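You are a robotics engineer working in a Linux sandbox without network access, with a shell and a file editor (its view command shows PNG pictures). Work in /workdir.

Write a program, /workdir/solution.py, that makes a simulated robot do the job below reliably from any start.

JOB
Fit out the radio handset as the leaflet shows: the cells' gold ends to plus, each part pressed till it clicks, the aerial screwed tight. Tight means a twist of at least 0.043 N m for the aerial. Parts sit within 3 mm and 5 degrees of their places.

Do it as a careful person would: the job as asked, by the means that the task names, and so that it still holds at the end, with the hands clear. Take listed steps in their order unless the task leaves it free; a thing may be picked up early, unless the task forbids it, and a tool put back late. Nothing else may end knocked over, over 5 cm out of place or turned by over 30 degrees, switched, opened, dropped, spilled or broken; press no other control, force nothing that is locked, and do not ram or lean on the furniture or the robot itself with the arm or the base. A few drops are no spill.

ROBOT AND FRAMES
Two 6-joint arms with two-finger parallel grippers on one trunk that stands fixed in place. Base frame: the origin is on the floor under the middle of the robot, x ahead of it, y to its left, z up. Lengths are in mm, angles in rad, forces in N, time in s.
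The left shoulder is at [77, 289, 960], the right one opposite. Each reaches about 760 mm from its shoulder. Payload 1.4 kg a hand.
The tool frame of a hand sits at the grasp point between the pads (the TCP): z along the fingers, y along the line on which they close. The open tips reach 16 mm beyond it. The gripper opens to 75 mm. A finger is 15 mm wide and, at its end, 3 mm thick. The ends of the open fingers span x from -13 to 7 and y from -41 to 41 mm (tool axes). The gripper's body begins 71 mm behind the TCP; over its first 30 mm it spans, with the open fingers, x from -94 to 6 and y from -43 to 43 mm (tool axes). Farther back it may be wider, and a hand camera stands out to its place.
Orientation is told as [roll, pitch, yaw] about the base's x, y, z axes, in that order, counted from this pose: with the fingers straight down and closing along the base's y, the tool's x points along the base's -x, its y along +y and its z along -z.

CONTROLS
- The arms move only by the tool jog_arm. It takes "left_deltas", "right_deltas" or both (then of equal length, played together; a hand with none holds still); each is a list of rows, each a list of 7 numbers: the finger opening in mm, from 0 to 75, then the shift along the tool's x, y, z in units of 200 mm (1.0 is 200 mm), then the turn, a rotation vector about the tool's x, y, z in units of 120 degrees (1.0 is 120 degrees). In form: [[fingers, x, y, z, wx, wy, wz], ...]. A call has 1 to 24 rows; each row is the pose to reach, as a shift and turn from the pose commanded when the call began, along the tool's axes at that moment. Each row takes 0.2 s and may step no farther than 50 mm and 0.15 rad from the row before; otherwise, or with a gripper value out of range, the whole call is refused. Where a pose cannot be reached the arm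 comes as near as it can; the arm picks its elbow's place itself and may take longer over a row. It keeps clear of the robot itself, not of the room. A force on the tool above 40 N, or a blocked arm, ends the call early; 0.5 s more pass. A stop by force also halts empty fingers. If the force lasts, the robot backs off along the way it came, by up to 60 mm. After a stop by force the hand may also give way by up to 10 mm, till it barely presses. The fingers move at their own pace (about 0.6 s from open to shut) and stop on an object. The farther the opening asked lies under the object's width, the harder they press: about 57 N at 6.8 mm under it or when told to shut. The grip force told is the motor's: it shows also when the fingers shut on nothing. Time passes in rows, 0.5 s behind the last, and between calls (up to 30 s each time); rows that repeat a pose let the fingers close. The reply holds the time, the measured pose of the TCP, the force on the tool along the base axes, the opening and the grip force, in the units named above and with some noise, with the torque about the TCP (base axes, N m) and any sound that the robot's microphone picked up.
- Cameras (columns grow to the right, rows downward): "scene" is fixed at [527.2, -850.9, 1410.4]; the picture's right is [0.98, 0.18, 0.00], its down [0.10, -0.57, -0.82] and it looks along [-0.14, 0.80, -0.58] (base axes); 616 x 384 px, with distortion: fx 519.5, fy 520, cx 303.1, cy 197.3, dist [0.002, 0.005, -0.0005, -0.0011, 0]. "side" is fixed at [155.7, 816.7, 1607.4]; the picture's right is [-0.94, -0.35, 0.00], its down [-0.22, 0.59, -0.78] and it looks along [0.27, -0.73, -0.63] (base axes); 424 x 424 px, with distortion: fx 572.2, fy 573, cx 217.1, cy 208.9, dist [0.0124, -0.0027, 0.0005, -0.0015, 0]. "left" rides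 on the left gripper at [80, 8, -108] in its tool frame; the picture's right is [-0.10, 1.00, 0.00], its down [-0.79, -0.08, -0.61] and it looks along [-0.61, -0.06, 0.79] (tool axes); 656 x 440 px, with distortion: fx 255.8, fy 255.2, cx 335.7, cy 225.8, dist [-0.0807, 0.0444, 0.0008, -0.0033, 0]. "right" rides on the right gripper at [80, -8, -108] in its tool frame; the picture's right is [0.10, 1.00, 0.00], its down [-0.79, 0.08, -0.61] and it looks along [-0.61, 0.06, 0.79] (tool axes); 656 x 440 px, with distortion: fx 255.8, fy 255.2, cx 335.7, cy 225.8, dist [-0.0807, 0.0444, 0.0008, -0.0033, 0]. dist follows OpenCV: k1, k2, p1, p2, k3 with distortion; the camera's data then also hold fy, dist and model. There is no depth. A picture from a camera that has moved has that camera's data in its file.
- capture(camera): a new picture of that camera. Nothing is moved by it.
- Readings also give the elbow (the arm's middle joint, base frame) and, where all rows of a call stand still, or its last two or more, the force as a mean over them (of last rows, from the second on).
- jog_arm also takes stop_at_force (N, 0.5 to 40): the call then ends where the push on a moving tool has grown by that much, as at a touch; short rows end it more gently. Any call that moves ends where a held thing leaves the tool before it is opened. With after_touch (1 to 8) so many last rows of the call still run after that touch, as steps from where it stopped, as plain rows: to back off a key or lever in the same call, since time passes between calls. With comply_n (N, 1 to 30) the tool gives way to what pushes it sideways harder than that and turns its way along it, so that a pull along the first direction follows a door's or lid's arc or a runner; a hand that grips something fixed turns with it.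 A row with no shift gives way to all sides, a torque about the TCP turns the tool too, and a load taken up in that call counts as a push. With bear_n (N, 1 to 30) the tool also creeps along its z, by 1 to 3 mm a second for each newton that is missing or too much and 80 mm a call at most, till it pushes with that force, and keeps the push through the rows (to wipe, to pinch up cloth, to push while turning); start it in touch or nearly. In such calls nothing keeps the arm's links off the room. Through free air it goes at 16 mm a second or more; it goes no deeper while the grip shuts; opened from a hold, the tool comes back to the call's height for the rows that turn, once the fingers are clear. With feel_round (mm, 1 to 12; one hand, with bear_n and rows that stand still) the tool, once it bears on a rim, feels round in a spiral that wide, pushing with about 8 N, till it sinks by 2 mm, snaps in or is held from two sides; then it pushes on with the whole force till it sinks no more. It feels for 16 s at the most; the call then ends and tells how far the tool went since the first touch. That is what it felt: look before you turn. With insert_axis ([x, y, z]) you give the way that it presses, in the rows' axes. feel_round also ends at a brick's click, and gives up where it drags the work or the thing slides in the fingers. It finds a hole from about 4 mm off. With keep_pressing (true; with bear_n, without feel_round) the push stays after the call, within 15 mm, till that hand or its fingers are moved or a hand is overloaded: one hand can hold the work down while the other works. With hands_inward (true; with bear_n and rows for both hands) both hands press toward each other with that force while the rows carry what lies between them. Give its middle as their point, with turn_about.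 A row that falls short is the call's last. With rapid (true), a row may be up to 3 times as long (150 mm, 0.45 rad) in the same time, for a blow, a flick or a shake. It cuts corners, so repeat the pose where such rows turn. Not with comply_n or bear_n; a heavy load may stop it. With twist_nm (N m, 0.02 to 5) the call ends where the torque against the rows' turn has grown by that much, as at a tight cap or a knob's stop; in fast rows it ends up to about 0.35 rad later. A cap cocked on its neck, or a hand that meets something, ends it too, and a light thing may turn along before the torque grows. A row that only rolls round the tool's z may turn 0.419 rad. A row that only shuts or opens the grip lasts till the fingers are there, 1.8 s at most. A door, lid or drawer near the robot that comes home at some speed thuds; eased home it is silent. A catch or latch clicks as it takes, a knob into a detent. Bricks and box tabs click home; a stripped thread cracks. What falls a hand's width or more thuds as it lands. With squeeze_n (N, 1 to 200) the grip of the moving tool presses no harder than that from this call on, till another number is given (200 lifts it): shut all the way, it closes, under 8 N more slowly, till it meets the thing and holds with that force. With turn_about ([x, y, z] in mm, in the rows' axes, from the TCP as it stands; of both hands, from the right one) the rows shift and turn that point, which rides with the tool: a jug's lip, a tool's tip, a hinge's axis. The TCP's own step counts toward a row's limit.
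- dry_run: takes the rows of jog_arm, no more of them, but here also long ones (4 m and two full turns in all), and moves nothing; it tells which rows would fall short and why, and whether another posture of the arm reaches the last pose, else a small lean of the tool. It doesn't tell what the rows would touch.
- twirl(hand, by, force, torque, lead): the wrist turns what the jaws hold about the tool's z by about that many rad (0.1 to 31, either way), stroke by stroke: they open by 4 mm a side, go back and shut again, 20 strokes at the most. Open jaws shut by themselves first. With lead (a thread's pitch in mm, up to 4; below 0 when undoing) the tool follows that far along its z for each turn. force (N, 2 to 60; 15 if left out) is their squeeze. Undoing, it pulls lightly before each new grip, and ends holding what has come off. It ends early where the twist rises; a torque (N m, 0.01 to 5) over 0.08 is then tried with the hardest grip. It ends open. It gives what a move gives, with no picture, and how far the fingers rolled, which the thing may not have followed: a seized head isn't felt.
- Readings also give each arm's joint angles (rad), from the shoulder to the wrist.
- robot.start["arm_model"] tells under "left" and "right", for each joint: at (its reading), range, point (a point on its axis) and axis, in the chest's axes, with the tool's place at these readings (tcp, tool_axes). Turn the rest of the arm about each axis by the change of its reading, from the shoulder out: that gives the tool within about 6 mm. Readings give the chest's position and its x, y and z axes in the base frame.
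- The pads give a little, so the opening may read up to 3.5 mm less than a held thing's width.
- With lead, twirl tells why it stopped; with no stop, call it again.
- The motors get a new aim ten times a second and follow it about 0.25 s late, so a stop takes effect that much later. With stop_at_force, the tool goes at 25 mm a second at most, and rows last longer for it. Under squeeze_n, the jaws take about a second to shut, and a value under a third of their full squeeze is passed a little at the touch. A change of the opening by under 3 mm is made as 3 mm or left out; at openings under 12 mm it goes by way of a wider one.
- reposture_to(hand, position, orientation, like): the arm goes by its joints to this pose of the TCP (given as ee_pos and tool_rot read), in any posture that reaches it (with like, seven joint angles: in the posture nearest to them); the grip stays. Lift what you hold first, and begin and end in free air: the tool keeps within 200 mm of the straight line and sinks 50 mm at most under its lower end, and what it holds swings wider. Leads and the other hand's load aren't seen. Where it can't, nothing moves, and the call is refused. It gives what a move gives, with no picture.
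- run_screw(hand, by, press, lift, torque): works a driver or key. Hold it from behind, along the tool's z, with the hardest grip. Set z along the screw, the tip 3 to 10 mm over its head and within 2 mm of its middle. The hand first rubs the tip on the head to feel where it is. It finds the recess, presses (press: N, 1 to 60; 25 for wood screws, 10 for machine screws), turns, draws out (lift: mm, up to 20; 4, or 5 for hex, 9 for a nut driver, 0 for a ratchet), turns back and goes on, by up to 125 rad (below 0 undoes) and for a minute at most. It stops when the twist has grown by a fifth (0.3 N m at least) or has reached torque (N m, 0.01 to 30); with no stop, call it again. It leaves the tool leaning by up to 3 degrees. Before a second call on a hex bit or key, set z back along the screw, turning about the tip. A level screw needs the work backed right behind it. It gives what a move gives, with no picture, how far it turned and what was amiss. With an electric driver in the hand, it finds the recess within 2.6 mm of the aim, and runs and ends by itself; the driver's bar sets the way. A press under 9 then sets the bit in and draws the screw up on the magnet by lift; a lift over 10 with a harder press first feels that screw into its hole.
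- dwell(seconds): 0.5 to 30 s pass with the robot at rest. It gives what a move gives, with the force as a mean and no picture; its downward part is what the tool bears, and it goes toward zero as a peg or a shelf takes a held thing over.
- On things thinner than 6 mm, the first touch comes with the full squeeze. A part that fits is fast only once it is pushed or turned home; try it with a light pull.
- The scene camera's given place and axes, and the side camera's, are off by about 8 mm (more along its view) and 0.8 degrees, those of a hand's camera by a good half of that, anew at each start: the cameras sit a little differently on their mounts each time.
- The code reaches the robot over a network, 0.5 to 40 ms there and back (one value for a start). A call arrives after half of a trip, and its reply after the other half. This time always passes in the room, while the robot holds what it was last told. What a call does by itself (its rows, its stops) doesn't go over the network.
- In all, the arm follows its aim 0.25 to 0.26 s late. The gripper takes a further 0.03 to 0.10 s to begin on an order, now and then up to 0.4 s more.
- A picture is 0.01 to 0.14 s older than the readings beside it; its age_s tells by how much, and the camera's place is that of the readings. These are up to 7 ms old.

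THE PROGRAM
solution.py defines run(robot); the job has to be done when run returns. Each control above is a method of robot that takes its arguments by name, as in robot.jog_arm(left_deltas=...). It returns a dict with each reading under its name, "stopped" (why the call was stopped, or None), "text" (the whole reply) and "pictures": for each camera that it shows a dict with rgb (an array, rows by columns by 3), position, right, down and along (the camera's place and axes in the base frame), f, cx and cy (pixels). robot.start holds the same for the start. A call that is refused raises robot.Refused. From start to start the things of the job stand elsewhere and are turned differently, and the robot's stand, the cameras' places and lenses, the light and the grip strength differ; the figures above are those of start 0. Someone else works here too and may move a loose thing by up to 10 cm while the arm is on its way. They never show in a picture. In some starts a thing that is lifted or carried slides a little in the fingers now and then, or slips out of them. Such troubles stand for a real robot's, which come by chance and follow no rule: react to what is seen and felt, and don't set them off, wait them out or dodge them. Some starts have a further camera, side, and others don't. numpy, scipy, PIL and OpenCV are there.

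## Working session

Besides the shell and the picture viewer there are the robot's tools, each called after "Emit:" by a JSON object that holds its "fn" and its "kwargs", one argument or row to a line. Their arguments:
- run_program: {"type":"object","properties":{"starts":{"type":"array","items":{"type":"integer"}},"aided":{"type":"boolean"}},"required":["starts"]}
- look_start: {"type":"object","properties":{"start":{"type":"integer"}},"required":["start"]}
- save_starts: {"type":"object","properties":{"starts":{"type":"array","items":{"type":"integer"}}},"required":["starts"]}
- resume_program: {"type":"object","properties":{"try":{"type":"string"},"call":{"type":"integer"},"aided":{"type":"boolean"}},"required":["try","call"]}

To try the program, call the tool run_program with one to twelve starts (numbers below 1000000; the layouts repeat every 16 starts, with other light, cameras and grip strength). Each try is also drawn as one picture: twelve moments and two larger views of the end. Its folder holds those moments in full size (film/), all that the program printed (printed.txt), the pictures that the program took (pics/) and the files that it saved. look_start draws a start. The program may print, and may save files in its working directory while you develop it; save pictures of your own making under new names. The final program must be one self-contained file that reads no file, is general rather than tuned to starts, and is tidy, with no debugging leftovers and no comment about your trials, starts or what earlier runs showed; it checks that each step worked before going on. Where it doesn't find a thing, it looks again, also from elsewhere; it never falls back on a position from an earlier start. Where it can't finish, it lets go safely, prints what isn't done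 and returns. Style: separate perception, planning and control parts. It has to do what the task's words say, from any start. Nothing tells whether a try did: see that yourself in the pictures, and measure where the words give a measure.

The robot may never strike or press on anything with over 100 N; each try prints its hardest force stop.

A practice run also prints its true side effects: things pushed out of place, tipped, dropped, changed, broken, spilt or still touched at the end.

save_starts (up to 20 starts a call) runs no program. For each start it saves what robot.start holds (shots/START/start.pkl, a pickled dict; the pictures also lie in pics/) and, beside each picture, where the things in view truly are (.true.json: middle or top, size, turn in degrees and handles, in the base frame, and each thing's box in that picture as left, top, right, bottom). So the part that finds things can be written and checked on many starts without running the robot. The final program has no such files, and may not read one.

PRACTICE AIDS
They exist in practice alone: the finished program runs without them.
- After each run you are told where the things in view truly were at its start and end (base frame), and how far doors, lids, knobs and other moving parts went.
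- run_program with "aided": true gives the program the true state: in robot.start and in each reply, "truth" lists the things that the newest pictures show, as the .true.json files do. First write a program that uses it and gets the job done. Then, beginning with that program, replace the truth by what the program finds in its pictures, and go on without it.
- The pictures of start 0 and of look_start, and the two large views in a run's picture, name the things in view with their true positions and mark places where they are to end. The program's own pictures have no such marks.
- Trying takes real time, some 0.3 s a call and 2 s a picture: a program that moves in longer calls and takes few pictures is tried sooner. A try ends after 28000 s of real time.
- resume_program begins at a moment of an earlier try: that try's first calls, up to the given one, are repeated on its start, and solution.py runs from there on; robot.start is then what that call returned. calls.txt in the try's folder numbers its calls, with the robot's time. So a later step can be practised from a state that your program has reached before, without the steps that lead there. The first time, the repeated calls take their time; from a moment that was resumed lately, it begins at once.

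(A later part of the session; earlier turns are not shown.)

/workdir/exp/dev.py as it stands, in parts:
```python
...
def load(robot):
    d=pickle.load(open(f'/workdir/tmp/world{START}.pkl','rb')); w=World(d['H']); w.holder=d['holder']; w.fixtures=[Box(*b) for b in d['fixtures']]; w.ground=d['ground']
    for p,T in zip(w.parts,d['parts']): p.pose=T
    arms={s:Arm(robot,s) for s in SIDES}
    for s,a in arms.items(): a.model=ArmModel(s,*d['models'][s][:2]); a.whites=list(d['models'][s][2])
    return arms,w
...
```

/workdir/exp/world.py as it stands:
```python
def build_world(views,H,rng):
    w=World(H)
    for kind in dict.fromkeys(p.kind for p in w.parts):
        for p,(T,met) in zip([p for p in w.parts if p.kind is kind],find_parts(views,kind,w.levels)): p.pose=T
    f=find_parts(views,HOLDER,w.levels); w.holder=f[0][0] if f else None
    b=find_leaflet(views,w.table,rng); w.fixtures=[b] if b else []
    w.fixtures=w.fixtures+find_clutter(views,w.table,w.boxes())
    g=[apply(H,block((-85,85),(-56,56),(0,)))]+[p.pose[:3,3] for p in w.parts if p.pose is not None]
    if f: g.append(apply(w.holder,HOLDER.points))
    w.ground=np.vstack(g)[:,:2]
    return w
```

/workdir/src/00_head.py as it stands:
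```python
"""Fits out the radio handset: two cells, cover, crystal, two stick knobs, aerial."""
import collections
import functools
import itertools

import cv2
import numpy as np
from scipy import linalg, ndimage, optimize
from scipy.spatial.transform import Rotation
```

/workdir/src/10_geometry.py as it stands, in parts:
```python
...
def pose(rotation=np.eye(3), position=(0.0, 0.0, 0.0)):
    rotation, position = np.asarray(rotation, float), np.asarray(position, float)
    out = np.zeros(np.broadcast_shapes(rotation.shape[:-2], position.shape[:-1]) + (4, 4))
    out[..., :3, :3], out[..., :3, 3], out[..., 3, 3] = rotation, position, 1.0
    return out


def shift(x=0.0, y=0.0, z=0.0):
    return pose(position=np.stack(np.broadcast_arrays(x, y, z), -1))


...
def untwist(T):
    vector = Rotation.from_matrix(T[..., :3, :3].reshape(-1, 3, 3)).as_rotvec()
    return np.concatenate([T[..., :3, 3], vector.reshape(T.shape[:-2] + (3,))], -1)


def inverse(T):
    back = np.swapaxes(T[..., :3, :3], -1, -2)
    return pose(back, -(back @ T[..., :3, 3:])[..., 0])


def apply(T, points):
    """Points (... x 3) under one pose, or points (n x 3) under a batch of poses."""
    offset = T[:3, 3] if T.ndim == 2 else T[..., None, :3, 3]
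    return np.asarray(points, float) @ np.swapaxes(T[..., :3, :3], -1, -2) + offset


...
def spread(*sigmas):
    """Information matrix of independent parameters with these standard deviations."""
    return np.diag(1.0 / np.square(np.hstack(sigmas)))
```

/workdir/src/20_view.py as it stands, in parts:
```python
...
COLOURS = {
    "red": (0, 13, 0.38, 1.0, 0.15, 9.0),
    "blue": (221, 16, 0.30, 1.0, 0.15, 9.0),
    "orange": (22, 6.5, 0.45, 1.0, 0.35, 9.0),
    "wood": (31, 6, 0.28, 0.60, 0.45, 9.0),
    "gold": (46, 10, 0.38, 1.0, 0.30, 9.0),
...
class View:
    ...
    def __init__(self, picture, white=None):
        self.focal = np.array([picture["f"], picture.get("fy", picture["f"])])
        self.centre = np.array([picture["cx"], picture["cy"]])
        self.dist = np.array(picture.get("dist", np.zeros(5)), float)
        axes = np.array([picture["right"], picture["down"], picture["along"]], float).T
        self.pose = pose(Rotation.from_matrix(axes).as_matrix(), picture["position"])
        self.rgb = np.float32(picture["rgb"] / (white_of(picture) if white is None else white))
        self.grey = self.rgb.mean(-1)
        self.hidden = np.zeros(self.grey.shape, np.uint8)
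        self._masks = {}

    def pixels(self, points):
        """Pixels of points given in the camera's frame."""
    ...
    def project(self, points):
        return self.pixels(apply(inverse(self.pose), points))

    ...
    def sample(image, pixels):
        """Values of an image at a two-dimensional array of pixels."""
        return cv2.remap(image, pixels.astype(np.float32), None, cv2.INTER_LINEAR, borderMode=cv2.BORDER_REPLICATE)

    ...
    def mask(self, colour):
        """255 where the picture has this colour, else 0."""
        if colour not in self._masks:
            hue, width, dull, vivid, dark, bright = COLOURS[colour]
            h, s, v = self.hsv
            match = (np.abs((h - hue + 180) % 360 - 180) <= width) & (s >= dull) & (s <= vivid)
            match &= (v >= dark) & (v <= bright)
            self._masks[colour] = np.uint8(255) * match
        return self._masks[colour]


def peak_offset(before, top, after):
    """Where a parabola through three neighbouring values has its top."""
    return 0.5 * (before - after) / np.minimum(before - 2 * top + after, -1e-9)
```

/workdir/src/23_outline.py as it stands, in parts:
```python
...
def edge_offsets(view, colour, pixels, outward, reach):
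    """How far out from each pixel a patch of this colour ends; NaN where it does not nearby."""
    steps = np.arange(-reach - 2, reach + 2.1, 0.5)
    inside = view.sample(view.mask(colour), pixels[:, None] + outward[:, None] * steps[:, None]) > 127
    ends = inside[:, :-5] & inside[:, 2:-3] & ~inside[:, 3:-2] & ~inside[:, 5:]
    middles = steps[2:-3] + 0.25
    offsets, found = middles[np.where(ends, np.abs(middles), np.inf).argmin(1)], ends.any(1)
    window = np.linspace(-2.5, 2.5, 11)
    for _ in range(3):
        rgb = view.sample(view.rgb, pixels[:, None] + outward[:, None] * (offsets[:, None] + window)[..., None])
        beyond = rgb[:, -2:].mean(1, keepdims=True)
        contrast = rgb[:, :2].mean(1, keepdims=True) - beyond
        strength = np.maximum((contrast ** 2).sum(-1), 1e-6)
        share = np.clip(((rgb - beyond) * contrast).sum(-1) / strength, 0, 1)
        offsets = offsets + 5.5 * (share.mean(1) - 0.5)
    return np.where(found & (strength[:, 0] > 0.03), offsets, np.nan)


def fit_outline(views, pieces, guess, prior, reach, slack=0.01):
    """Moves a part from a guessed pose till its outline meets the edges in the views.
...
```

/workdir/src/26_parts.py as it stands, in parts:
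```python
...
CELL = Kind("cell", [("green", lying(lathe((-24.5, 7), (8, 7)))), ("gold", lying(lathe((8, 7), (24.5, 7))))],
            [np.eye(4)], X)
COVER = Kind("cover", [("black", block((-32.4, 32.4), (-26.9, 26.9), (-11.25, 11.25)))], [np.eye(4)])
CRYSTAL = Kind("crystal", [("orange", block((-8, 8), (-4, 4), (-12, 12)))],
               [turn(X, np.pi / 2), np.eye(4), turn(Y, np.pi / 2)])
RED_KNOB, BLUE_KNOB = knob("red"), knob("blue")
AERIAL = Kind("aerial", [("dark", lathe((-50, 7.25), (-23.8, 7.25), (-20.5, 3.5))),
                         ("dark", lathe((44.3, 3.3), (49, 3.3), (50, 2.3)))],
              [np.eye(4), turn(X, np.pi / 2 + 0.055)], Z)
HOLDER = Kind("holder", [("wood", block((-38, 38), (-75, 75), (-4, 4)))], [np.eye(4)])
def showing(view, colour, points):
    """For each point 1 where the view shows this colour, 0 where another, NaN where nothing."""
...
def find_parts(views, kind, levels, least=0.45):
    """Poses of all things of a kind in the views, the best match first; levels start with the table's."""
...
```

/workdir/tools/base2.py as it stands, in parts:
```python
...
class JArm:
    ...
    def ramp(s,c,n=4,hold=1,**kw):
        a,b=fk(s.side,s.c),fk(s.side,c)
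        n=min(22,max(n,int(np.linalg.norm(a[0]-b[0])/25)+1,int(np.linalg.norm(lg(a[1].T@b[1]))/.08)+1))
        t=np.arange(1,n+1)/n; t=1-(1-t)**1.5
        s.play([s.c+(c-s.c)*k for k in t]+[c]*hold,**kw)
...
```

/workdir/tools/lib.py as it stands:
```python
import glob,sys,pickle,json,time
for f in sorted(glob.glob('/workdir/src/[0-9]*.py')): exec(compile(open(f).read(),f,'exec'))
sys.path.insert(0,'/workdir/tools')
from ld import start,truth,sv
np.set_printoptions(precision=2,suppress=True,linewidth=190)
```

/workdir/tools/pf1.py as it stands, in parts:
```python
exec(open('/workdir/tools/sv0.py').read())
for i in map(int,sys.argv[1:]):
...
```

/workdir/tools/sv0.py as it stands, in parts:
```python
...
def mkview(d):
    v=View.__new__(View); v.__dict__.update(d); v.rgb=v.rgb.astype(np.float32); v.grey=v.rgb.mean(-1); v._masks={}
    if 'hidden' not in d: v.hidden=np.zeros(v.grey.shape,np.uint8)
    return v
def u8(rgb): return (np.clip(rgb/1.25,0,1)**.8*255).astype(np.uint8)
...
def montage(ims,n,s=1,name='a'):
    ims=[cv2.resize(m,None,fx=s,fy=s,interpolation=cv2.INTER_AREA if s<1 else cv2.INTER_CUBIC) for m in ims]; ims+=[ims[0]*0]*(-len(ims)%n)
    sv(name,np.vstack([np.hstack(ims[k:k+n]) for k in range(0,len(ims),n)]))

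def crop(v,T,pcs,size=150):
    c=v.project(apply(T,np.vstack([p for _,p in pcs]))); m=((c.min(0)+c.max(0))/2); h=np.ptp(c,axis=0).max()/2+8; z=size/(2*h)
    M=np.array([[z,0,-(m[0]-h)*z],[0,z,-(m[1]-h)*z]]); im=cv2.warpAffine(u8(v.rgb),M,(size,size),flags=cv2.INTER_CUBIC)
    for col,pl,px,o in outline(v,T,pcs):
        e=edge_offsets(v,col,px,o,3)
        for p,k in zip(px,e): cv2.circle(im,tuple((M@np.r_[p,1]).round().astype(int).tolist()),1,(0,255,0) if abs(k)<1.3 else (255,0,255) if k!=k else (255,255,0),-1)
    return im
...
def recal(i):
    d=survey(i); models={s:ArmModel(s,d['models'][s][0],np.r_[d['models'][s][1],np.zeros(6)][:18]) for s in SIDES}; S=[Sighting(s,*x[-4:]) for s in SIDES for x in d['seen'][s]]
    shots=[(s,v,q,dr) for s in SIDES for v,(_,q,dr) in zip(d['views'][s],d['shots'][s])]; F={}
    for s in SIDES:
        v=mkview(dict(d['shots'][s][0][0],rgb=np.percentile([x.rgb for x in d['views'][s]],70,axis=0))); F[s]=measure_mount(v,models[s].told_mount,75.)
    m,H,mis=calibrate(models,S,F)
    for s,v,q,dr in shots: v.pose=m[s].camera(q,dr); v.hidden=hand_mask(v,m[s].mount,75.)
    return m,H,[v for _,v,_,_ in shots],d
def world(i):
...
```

View /workdir/tmp/b.png

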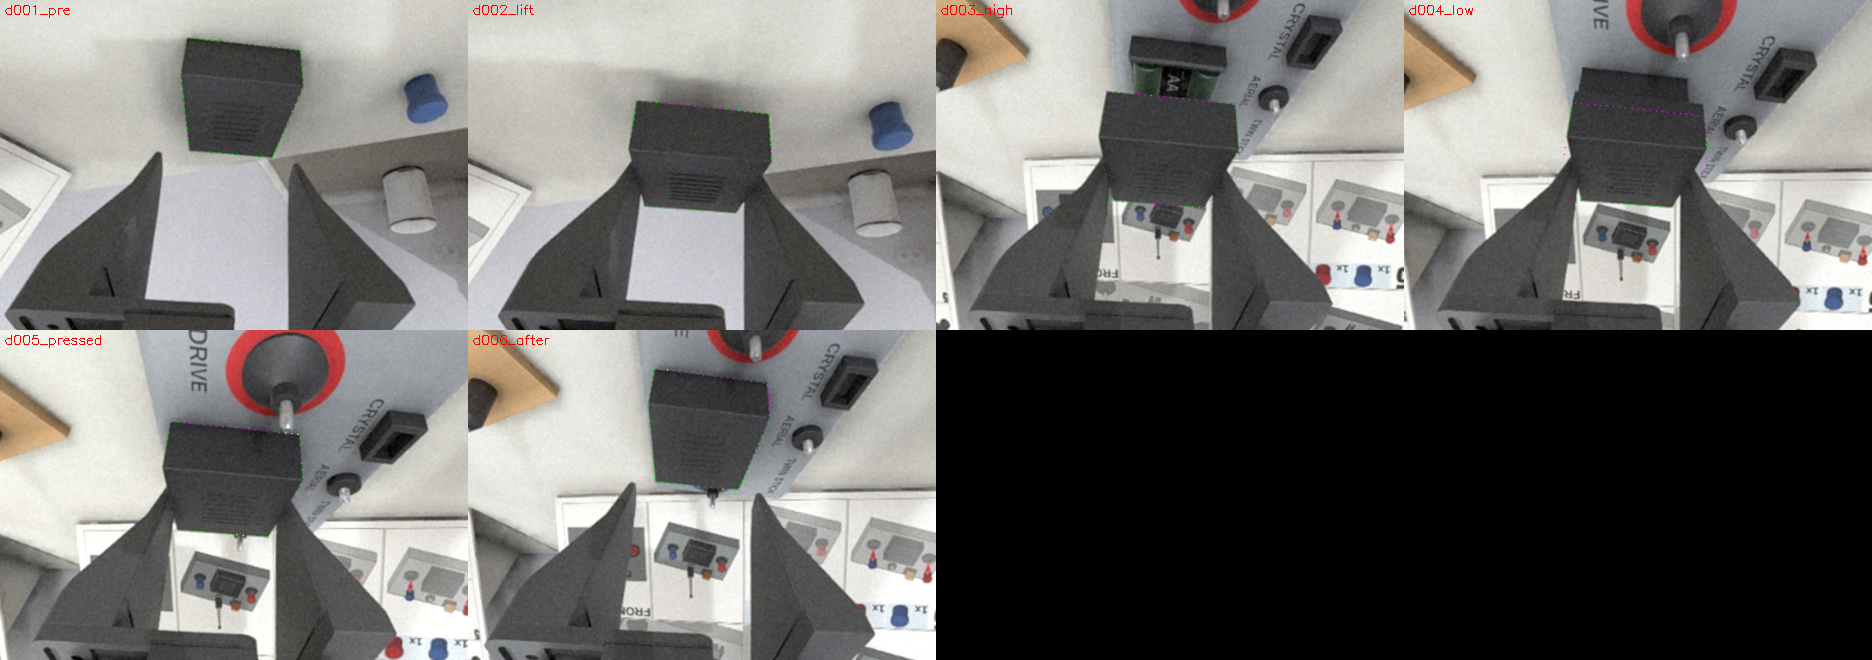

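View /workdir/tmp/a.png

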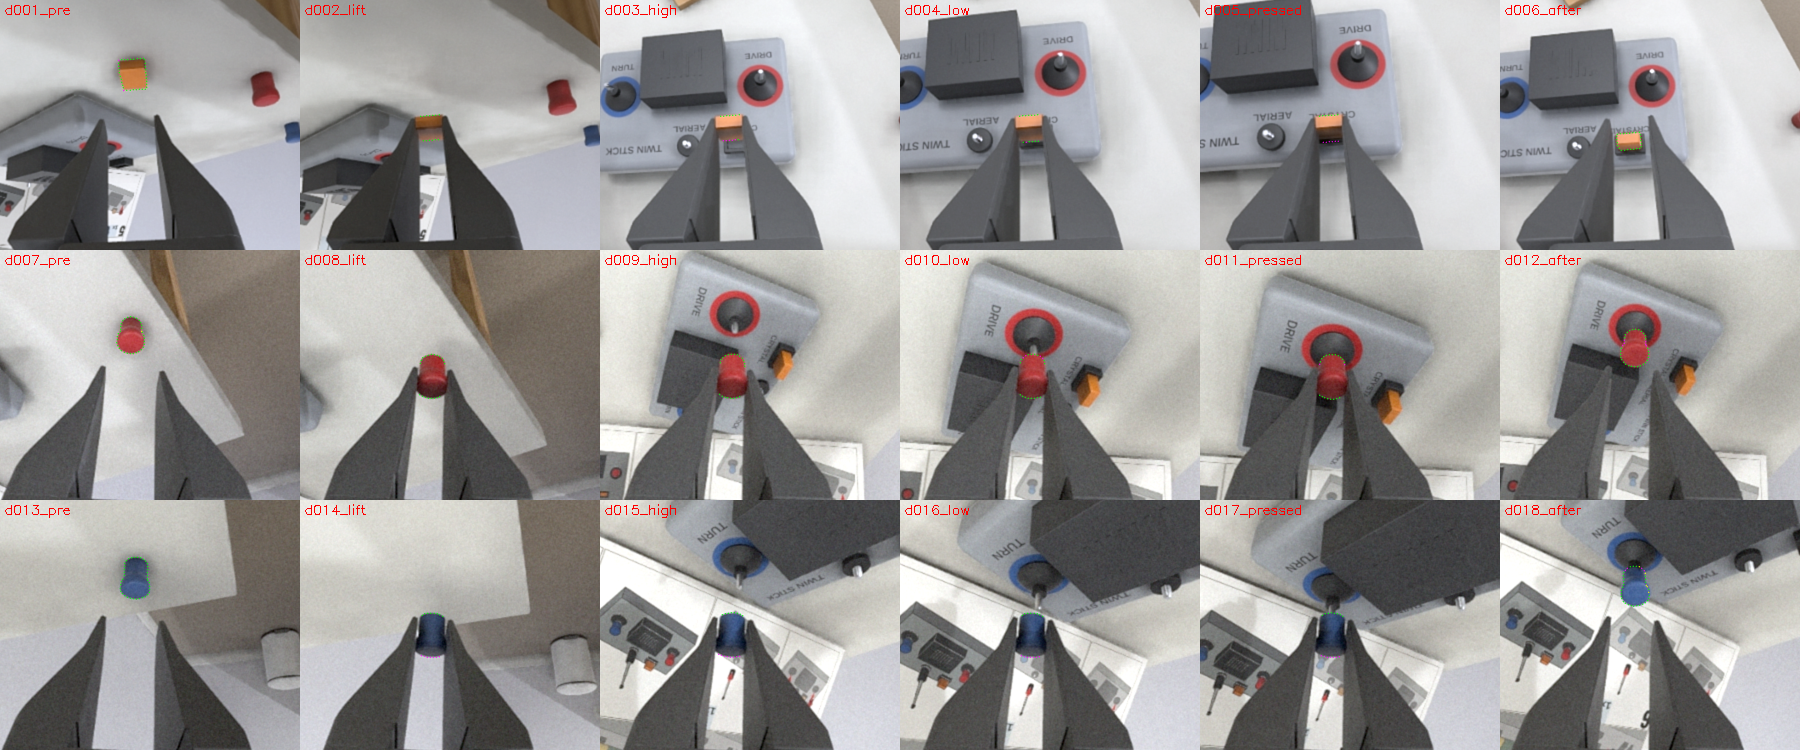

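```bash
cd /workdir && cp -r src tmp/src_v1 && python3 - <<'EOF'
import re
p='/workdir/src/20_view.py'; s=open(p).read()
s=s.replace('''        self._masks = {}
''','''        self._masks, self._likenesses = {}, {}
''')
s=s.replace('''        return self._masks[colour]
''','''        return self._masks[colour]

    def likeness(self, colour):
        """How near each pixel comes to a colour, from 0 to 1, in shade as in light."""
        if colour not in self._likenesses:
            hue, width, dull, vivid, _, bright = COLOURS[colour]
            h, s, v = self.hsv
            self._likenesses[colour] = (ramp(np.abs((h - hue + 180) % 360 - 180), 1.8 * width, width)
                                        * ramp(s, 0.35 * dull - 0.01, 1.1 * dull) * ramp(s, 1.6 * vivid, vivid)
                                        * ramp(v, 1.6 * bright, 0.6 * bright))
        return self._likenesses[colour]

    def hide(self, solids, margin=2):
        """A copy of the view in which these convex solids count as hidden, too."""
        cover, other = np.zeros_like(self.hidden), copy.copy(self)
        for points in solids:
            if apply(inverse(self.pose), points)[:, 2].min() > 10:
                cv2.fillConvexPoly(cover, cv2.convexHull(np.int32(np.round(self.project(points)))), 255)
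        other.hidden = self.hidden | cv2.dilate(cover, np.ones((2 * margin + 1,) * 2, np.uint8))
        return other
''')
s=s.replace('''def peak_offset(''','''def ramp(values, none, full):
    return np.clip((values - none) / (full - none), 0, 1)


def peak_offset(''')
open(p,'w').write(s)
p='/workdir/src/00_head.py'; s=open(p).read(); s=s.replace('import functools','import copy\nimport functools'); open(p,'w').write(s)
p='/workdir/src/23_outline.py'; s=open(p).read()
a=s.index('    steps = np.arange(-reach - 2'); b=s.index('    window = np.linspace')
s=s[:a]+'''    steps = np.arange(-reach - 2.5, reach + 2.6, 0.5)
    like = view.sample(view.likeness(colour), pixels[:, None] + outward[:, None] * steps[:, None])
    fall = (like[:, :-8] + like[:, 2:-6] - like[:, 6:-2] - like[:, 8:]) / 2
    ends = (fall[:, 1:-1] > 0.2) & (fall[:, 1:-1] >= np.maximum(fall[:, :-2], fall[:, 2:]))
    middles = steps[5:-5]
    offsets, found = middles[(ends * fall[:, 1:-1] / (1 + (middles / reach) ** 2)).argmax(1)], ends.any(1)
'''+s[b:]
open(p,'w').write(s)
p='/workdir/tools/sv0.py'; s=open(p).read(); s=s.replace("v._masks={}","v._masks={}; v._likenesses={}"); open(p,'w').write(s)
EOF
cat > tools/ih.py <<'EOF'
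exec(open('/workdir/tools/sv0.py').read())
sets=[('017_start0',CELL),('018_start0',CELL),('019_start0',CELL),('020_start8',CELL),('021_start0',COVER),('022_start0',None),('023_start12',AERIAL)]
ims=[]
for run,kind in sets:
    G0=None
    for f in sorted(glob.glob(f'/workdir/runs/{run}/d*.pkl')):
        n=f.split('/')[-1][:-4]; k=kind or [CRYSTAL,RED_KNOB,BLUE_KNOB][(int(n[1:4])-1)//6]
        if n[5:] not in ('lift','high','low'): continue
        d,(G,)=pickle.load(open(f,'rb')); v=mkview(d)
        if n[5:]=='lift': G0=G
        if G0 is None: G0=G
        out=[]
        for dx in (0,2):
            G2,met,info=fit_outline([v],k.pieces,shift(dx,0,dx)@G0,spread((3,.3,3,.01,.1,.01)),5.); out.append('%.2f %s %5.1f'%(met,G2[:3,3]-G0[:3,3],np.degrees(untwist(G2@inverse(G0))[4])))
        print(run,n,k.name,*out,np.sqrt(np.diag(np.linalg.inv(info+spread((9,.3,9,.01,.3,.01)))))[[0,2,4]]); ims.append(crop(v,G2,k.pieces,200))
montage(ims,9)
EOF
OMP_NUM_THREADS=1 python3 tools/ih.py; cat tools/pf1.py tools/pf2.py
```

```text
017_start0 d002_lift cell 0.96 [-0.54  0.03  0.83]  -0.7 0.96 [-0.58  0.04  0.91]  -0.8 [0.64 1.05 0.01]
017_start0 d003_high cell 0.64 [ 1.85 -0.37 -2.71]   1.1 0.64 [ 1.78 -0.36 -2.58]   1.0 [0.72 1.17 0.01]
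017_start0 d004_low cell 0.79 [ 1.34 -0.48 -1.99]  -0.2 0.86 [ 1.62 -0.53 -2.47]   0.2 [0.65 1.07 0.01]
017_start0 d008_lift cell 0.00 [0. 0. 0.]   0.0 0.38 [7.82 0.29 2.82]   6.6 [1.17 2.14 0.03]
017_start0 d009_high cell 0.38 [ 3.56 -0.2   1.76]   7.0 0.54 [ 7.85 -0.21  0.13]  -0.5 [0.45 0.82 0.02]
017_start0 d010_low cell 0.24 [ 9.   -0.15 -4.67]   8.1 0.65 [12.29 -0.12 -6.69]   3.9 [0.38 0.67 0.01]
021_start0 d002_lift cover 0.78 [0.01 0.   0.  ]  -0.0 0.78 [0.   0.   0.04]  -0.1 [0.1  0.17 0.  ]
021_start0 d003_high cover 0.44 [1.86 0.11 4.11]  -2.0 0.44 [1.86 0.11 4.11]  -2.0 [0.11 0.19 0.  ]
021_start0 d004_low cover 0.31 [ 1.91 -0.02  4.1 ]  -1.9 0.31 [ 1.92 -0.02  4.11]  -1.9 [0.14 0.19 0.  ]
022_start0 d002_lift crystal 1.00 [-0.03 -0.   -0.04]  -0.2 1.00 [-0.35 -0.    0.47]  -0.4 [4.78 7.52 0.04]
022_start0 d003_high crystal 1.00 [ 0.02  0.   -0.12]  -1.4 1.00 [-0.3   0.    0.39]  -1.6 [4.78 7.51 0.05]
022_start0 d004_low crystal 1.00 [-0.22  0.   -0.51]  -3.7 1.00 [-0.54 -0.   -0.02]  -3.9 [4.79 7.49 0.05]
022_start0 d008_lift red knob 1.00 [0.01 0.   0.  ]  -0.4 1.00 [-0.09  0.01  0.15]  -0.1 [2.02 2.83 0.11]
022_start0 d009_high red knob 0.95 [ 0.88 -0.14 -1.05]  -0.8 0.95 [ 0.78 -0.13 -0.9 ]  -0.5 [1.9  2.64 0.1 ]
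022_start0 d010_low red knob 0.50 [ 0.08  0.1  -0.2 ]   0.3 0.35 [ 0.32  0.07 -0.46]   1.0 [2.09 2.88 0.13]
022_start0 d014_lift blue knob 0.69 [-0.63  0.06  1.15]   1.2 0.65 [-0.41  0.06  0.78]   1.8 [0.86 1.45 0.07]
022_start0 d015_high blue knob 0.62 [-0.38  0.12  1.03]  -2.0 0.62 [-0.48  0.12  1.2 ]  -2.4 [0.93 1.65 0.1 ]
022_start0 d016_low blue knob 0.59 [-0.52  0.02  0.88]   1.3 0.62 [-0.26 -0.01  0.45]   2.1 [1.02 1.72 0.07]
023_start12 d002_lift aerial 0.88 [ 0.8  -0.13 -0.73]  -0.5 0.80 [ 0.67 -0.12 -0.96]  -0.3 [2.34 1.96 0.03]
023_start12 d003_high aerial 0.83 [ 0.87 -0.1  -0.9 ]  -0.7 0.83 [ 1.06 -0.09 -0.93]  -0.9 [2.37 1.99 0.03]
023_start12 d004_low aerial 0.51 [1.1  1.08 5.82]   5.6 0.51 [1.37 1.08 5.61]   5.4 [1.46 1.5  0.02]
exec(open('/workdir/tools/sv0.py').read())
for i in map(int,sys.argv[1:]):
    m,H,V,d=recal(i); print(i,H[:3,3],[ (m[s].errors[12:]*[1,1,1,57,57,57]).round(1) for s in m])
    for k in (CELL,COVER,CRYSTAL,RED_KNOB,BLUE_KNOB,AERIAL,HOLDER):
        print('  ',k.name,[((T[:3,3]-H[2,3]*Z).round(1),round(met,2),round(T[2,0],2)) for T,met in find_parts(V,k,[H[2,3],H[2,3]+8],0.3)[:3]])
exec(open('/workdir/tools/pf0.py').read().split("if __name__")[0])
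i=int(sys.argv[1]); k=AERIAL
m,H,V,d=recal(i); TT,M=tmap(i,H); p=[apply(M,t['centre']) for t in TT if t['name']=='aerial'][0]; print(p,H[2,3])
L=[H[2,3],H[2,3]+8]
for spot in blob_spots(V,k,L[0]):
    if np.linalg.norm((spot-p)[:2])<40:
        near=clear_views(V,k,pose(position=spot)); print('spot',spot,len(near))
        for rest in k.rests:
            for g in guesses(near,k,spot,rest,L[0]): T,met=refine_part(V,k,g,L); print('  ',g[:3,3],T[:3,3],met)
T=pose(position=p); montage([crop(v,T,k.pieces,220) for v in clear_views(V,k,T,12)],6)
```

View /workdir/tmp/a.png

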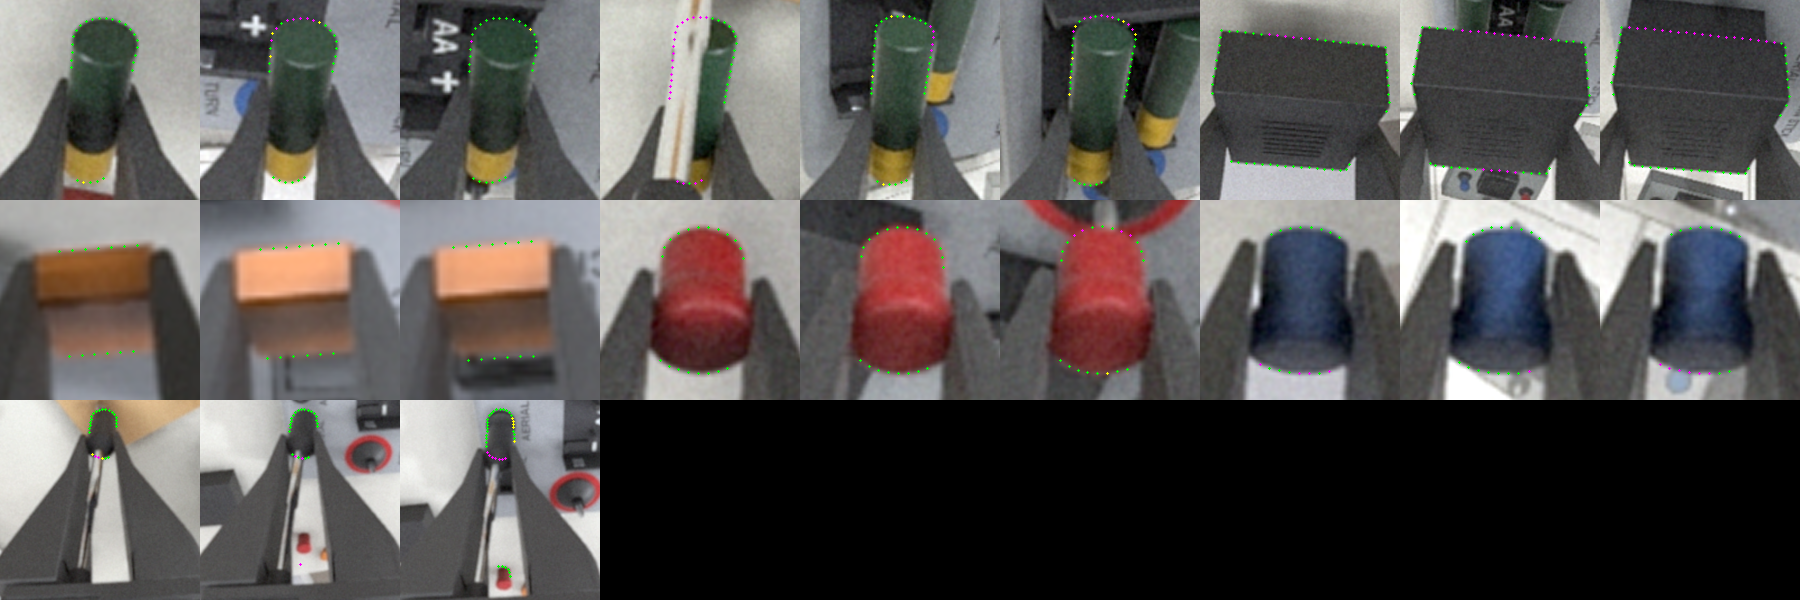

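```bash
cd /workdir && cat > tools/pf3.py <<'EOF'
exec(open('/workdir/tools/sv0.py').read())
for i in map(int,sys.argv[1:]):
    m,H,V,d=recal(i); w,_=world(i); out=''; t0=time.time()
    for k in (CELL,COVER,CRYSTAL,RED_KNOB,BLUE_KNOB,AERIAL,HOLDER):
        old=[p.pose for p in w.parts if p.kind is k] or [w.holder]; f=find_parts(V,k,w.levels,0.3); out+=' |'+k.name[:3]
        for j,(T,met) in enumerate(f[:len(old)+1]):
            dd=min(np.linalg.norm((T-o)[:3,3]) for o in old); out+=' %.2f'%met+('(%.1f)'%dd if j<len(old) else 'x')
    print(i,'%.0fs'%(time.time()-t0),out,flush=True)
EOF
export OMP_NUM_THREADS=1; (python3 tools/pf3.py 0 1 2 3 4 5 6 7 > tmp/o1 & python3 tools/pf3.py 8 9 10 11 12 13 14 15 > tmp/o2; wait); cat tmp/o1 tmp/o2
```

```text
0 13s  |cel 0.76(0.3) 0.73(0.1) |cov 0.94(0.1) 0.30x |cry 0.99(0.2) |red 1.00(0.0) |blu 1.00(0.0) |aer 0.92(0.1) |hol 0.94(0.7)
1 17s  |cel 0.92(0.1) 0.87(0.9) |cov 0.69(0.7) 0.32x |cry 1.00(0.1) |red 1.00(0.0) 0.51x |blu 1.00(0.0) |aer 0.97(0.1) |hol 0.90(1.0)
2 12s  |cel 0.91(0.1) 0.79(0.4) |cov 0.99(0.1) 0.48x |cry 0.99(0.1) |red 1.00(0.0) 0.42x |blu 0.99(0.0) |aer 0.77(0.1) |hol 0.97(0.4)
3 14s  |cel 0.92(0.5) 0.78(0.2) |cov 1.00(0.0) 0.52x |cry 0.99(0.1) |red 1.00(0.1) |blu 1.00(0.0) |aer 0.92(0.1) |hol 0.96(0.6)
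4 15s  |cel 0.88(0.1) 0.86(0.1) |cov 0.99(0.1) 0.36x |cry 0.97(0.3) |red 1.00(0.1) 0.30x |blu 1.00(0.0) |aer 0.93(0.0) |hol 0.91(0.3)
5 13s  |cel 0.95(0.4) 0.88(0.2) |cov 0.95(0.3) 0.35x |cry 1.00(0.3) |red 1.00(0.0) 0.35x |blu 1.00(0.1) |aer 0.95(0.1) |hol 0.94(1.4) 0.45x
6 14s  |cel 0.77(0.2) 0.55(0.0) |cov 0.94(0.2) 0.44x |cry 1.00(0.2) |red 1.00(0.0) |blu 1.00(0.1) |aer 0.96(0.1) |hol 0.93(0.4)
7 15s  |cel 0.83(0.3) 0.62(0.3) |cov 0.98(0.2) 0.42x |cry 1.00(0.1) |red 1.00(0.1) |blu 0.99(0.0) |aer 0.98(0.0) 0.56x |hol 0.94(0.7)
8 17s  |cel 0.86(0.2) 0.83(0.4) |cov 0.95(0.5) |cry 1.00(0.1) |red 0.95(0.0) |blu 0.97(0.1) |aer 0.96(0.1) |hol 0.88(3.3)
9 12s  |cel 0.89(0.1) 0.87(0.5) |cov 0.82(0.4) 0.38x |cry 0.83(0.3) |red 0.83(0.2) |blu 0.88(0.2) |aer 0.95(0.1) |hol 0.94(0.8)
10 15s  |cel 0.83(0.2) 0.78(0.1) |cov 1.00(0.1) 0.32x |cry 0.99(0.1) |red 1.00(0.0) 0.33x |blu 0.99(0.0) |aer 0.96(0.0) |hol 0.95(0.6)
11 16s  |cel 0.90(1.1) 0.85(0.3) |cov 0.99(0.0) 0.38x |cry 1.00(0.2) |red 1.00(0.2) 0.37x |blu 1.00(0.1) |aer 0.93(0.1) |hol 0.95(0.8)
12 9s  |cel 0.92(0.5) 0.82(0.1) |cov 1.00(0.1) 0.32x |cry 1.00(0.1) |red 1.00(0.0) |blu 1.00(0.0) |aer 0.95(0.1) |hol 0.79(0.8) 0.30x
13 16s  |cel 0.95(0.1) 0.90(0.7) |cov 0.85(0.2) 0.36x |cry 0.98(0.1) |red 1.00(0.0) |blu 1.00(0.1) |aer 0.97(0.1) |hol 0.95(0.6)
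14 16s  |cel 0.88(0.2) 0.73(0.7) |cov 0.89(0.1) 0.36x |cry 0.94(0.1) |red 1.00(0.0) |blu 1.00(0.5) |aer 0.96(0.0) |hol 0.96(0.6) 0.40x
15 15s  |cel 0.88(0.2) 0.81(0.2) |cov 0.99(0.3) 0.42x |cry 0.98(1.0) |red 1.00(0.2) 0.41x |blu 1.00(0.0) |aer 0.93(0.0) |hol 0.90(1.9) 0.40x
```

```bash
cd /workdir && diff -rq src tmp/src_v1; cat > tools/plus.py <<'EOF'
exec(open('/workdir/tools/sv0.py').read())
ims=[]
for i in range(16):
    m,H,V,d=recal(i); u,v=np.meshgrid(np.arange(-95,95,.5),np.arange(65,-65,-.5)); P=apply(H,np.stack([u,v,0*u+31],-1))
    c=[(np.isfinite(showing(x,'red',P[::8,::8])).mean()*1000-np.linalg.norm(x.pose[:3,3]-H[:3,3]),k) for k,x in enumerate(V)]; x=V[max(c)[1]]
    ims.append(x.sample(u8(x.rgb),x.project(P)))
montage(ims,4)
EOF
OMP_NUM_THREADS=1 python3 tools/plus.py
```

```text
Files src/00_head.py and tmp/src_v1/00_head.py differ
Files src/20_view.py and tmp/src_v1/20_view.py differ
Files src/23_outline.py and tmp/src_v1/23_outline.py differ
```

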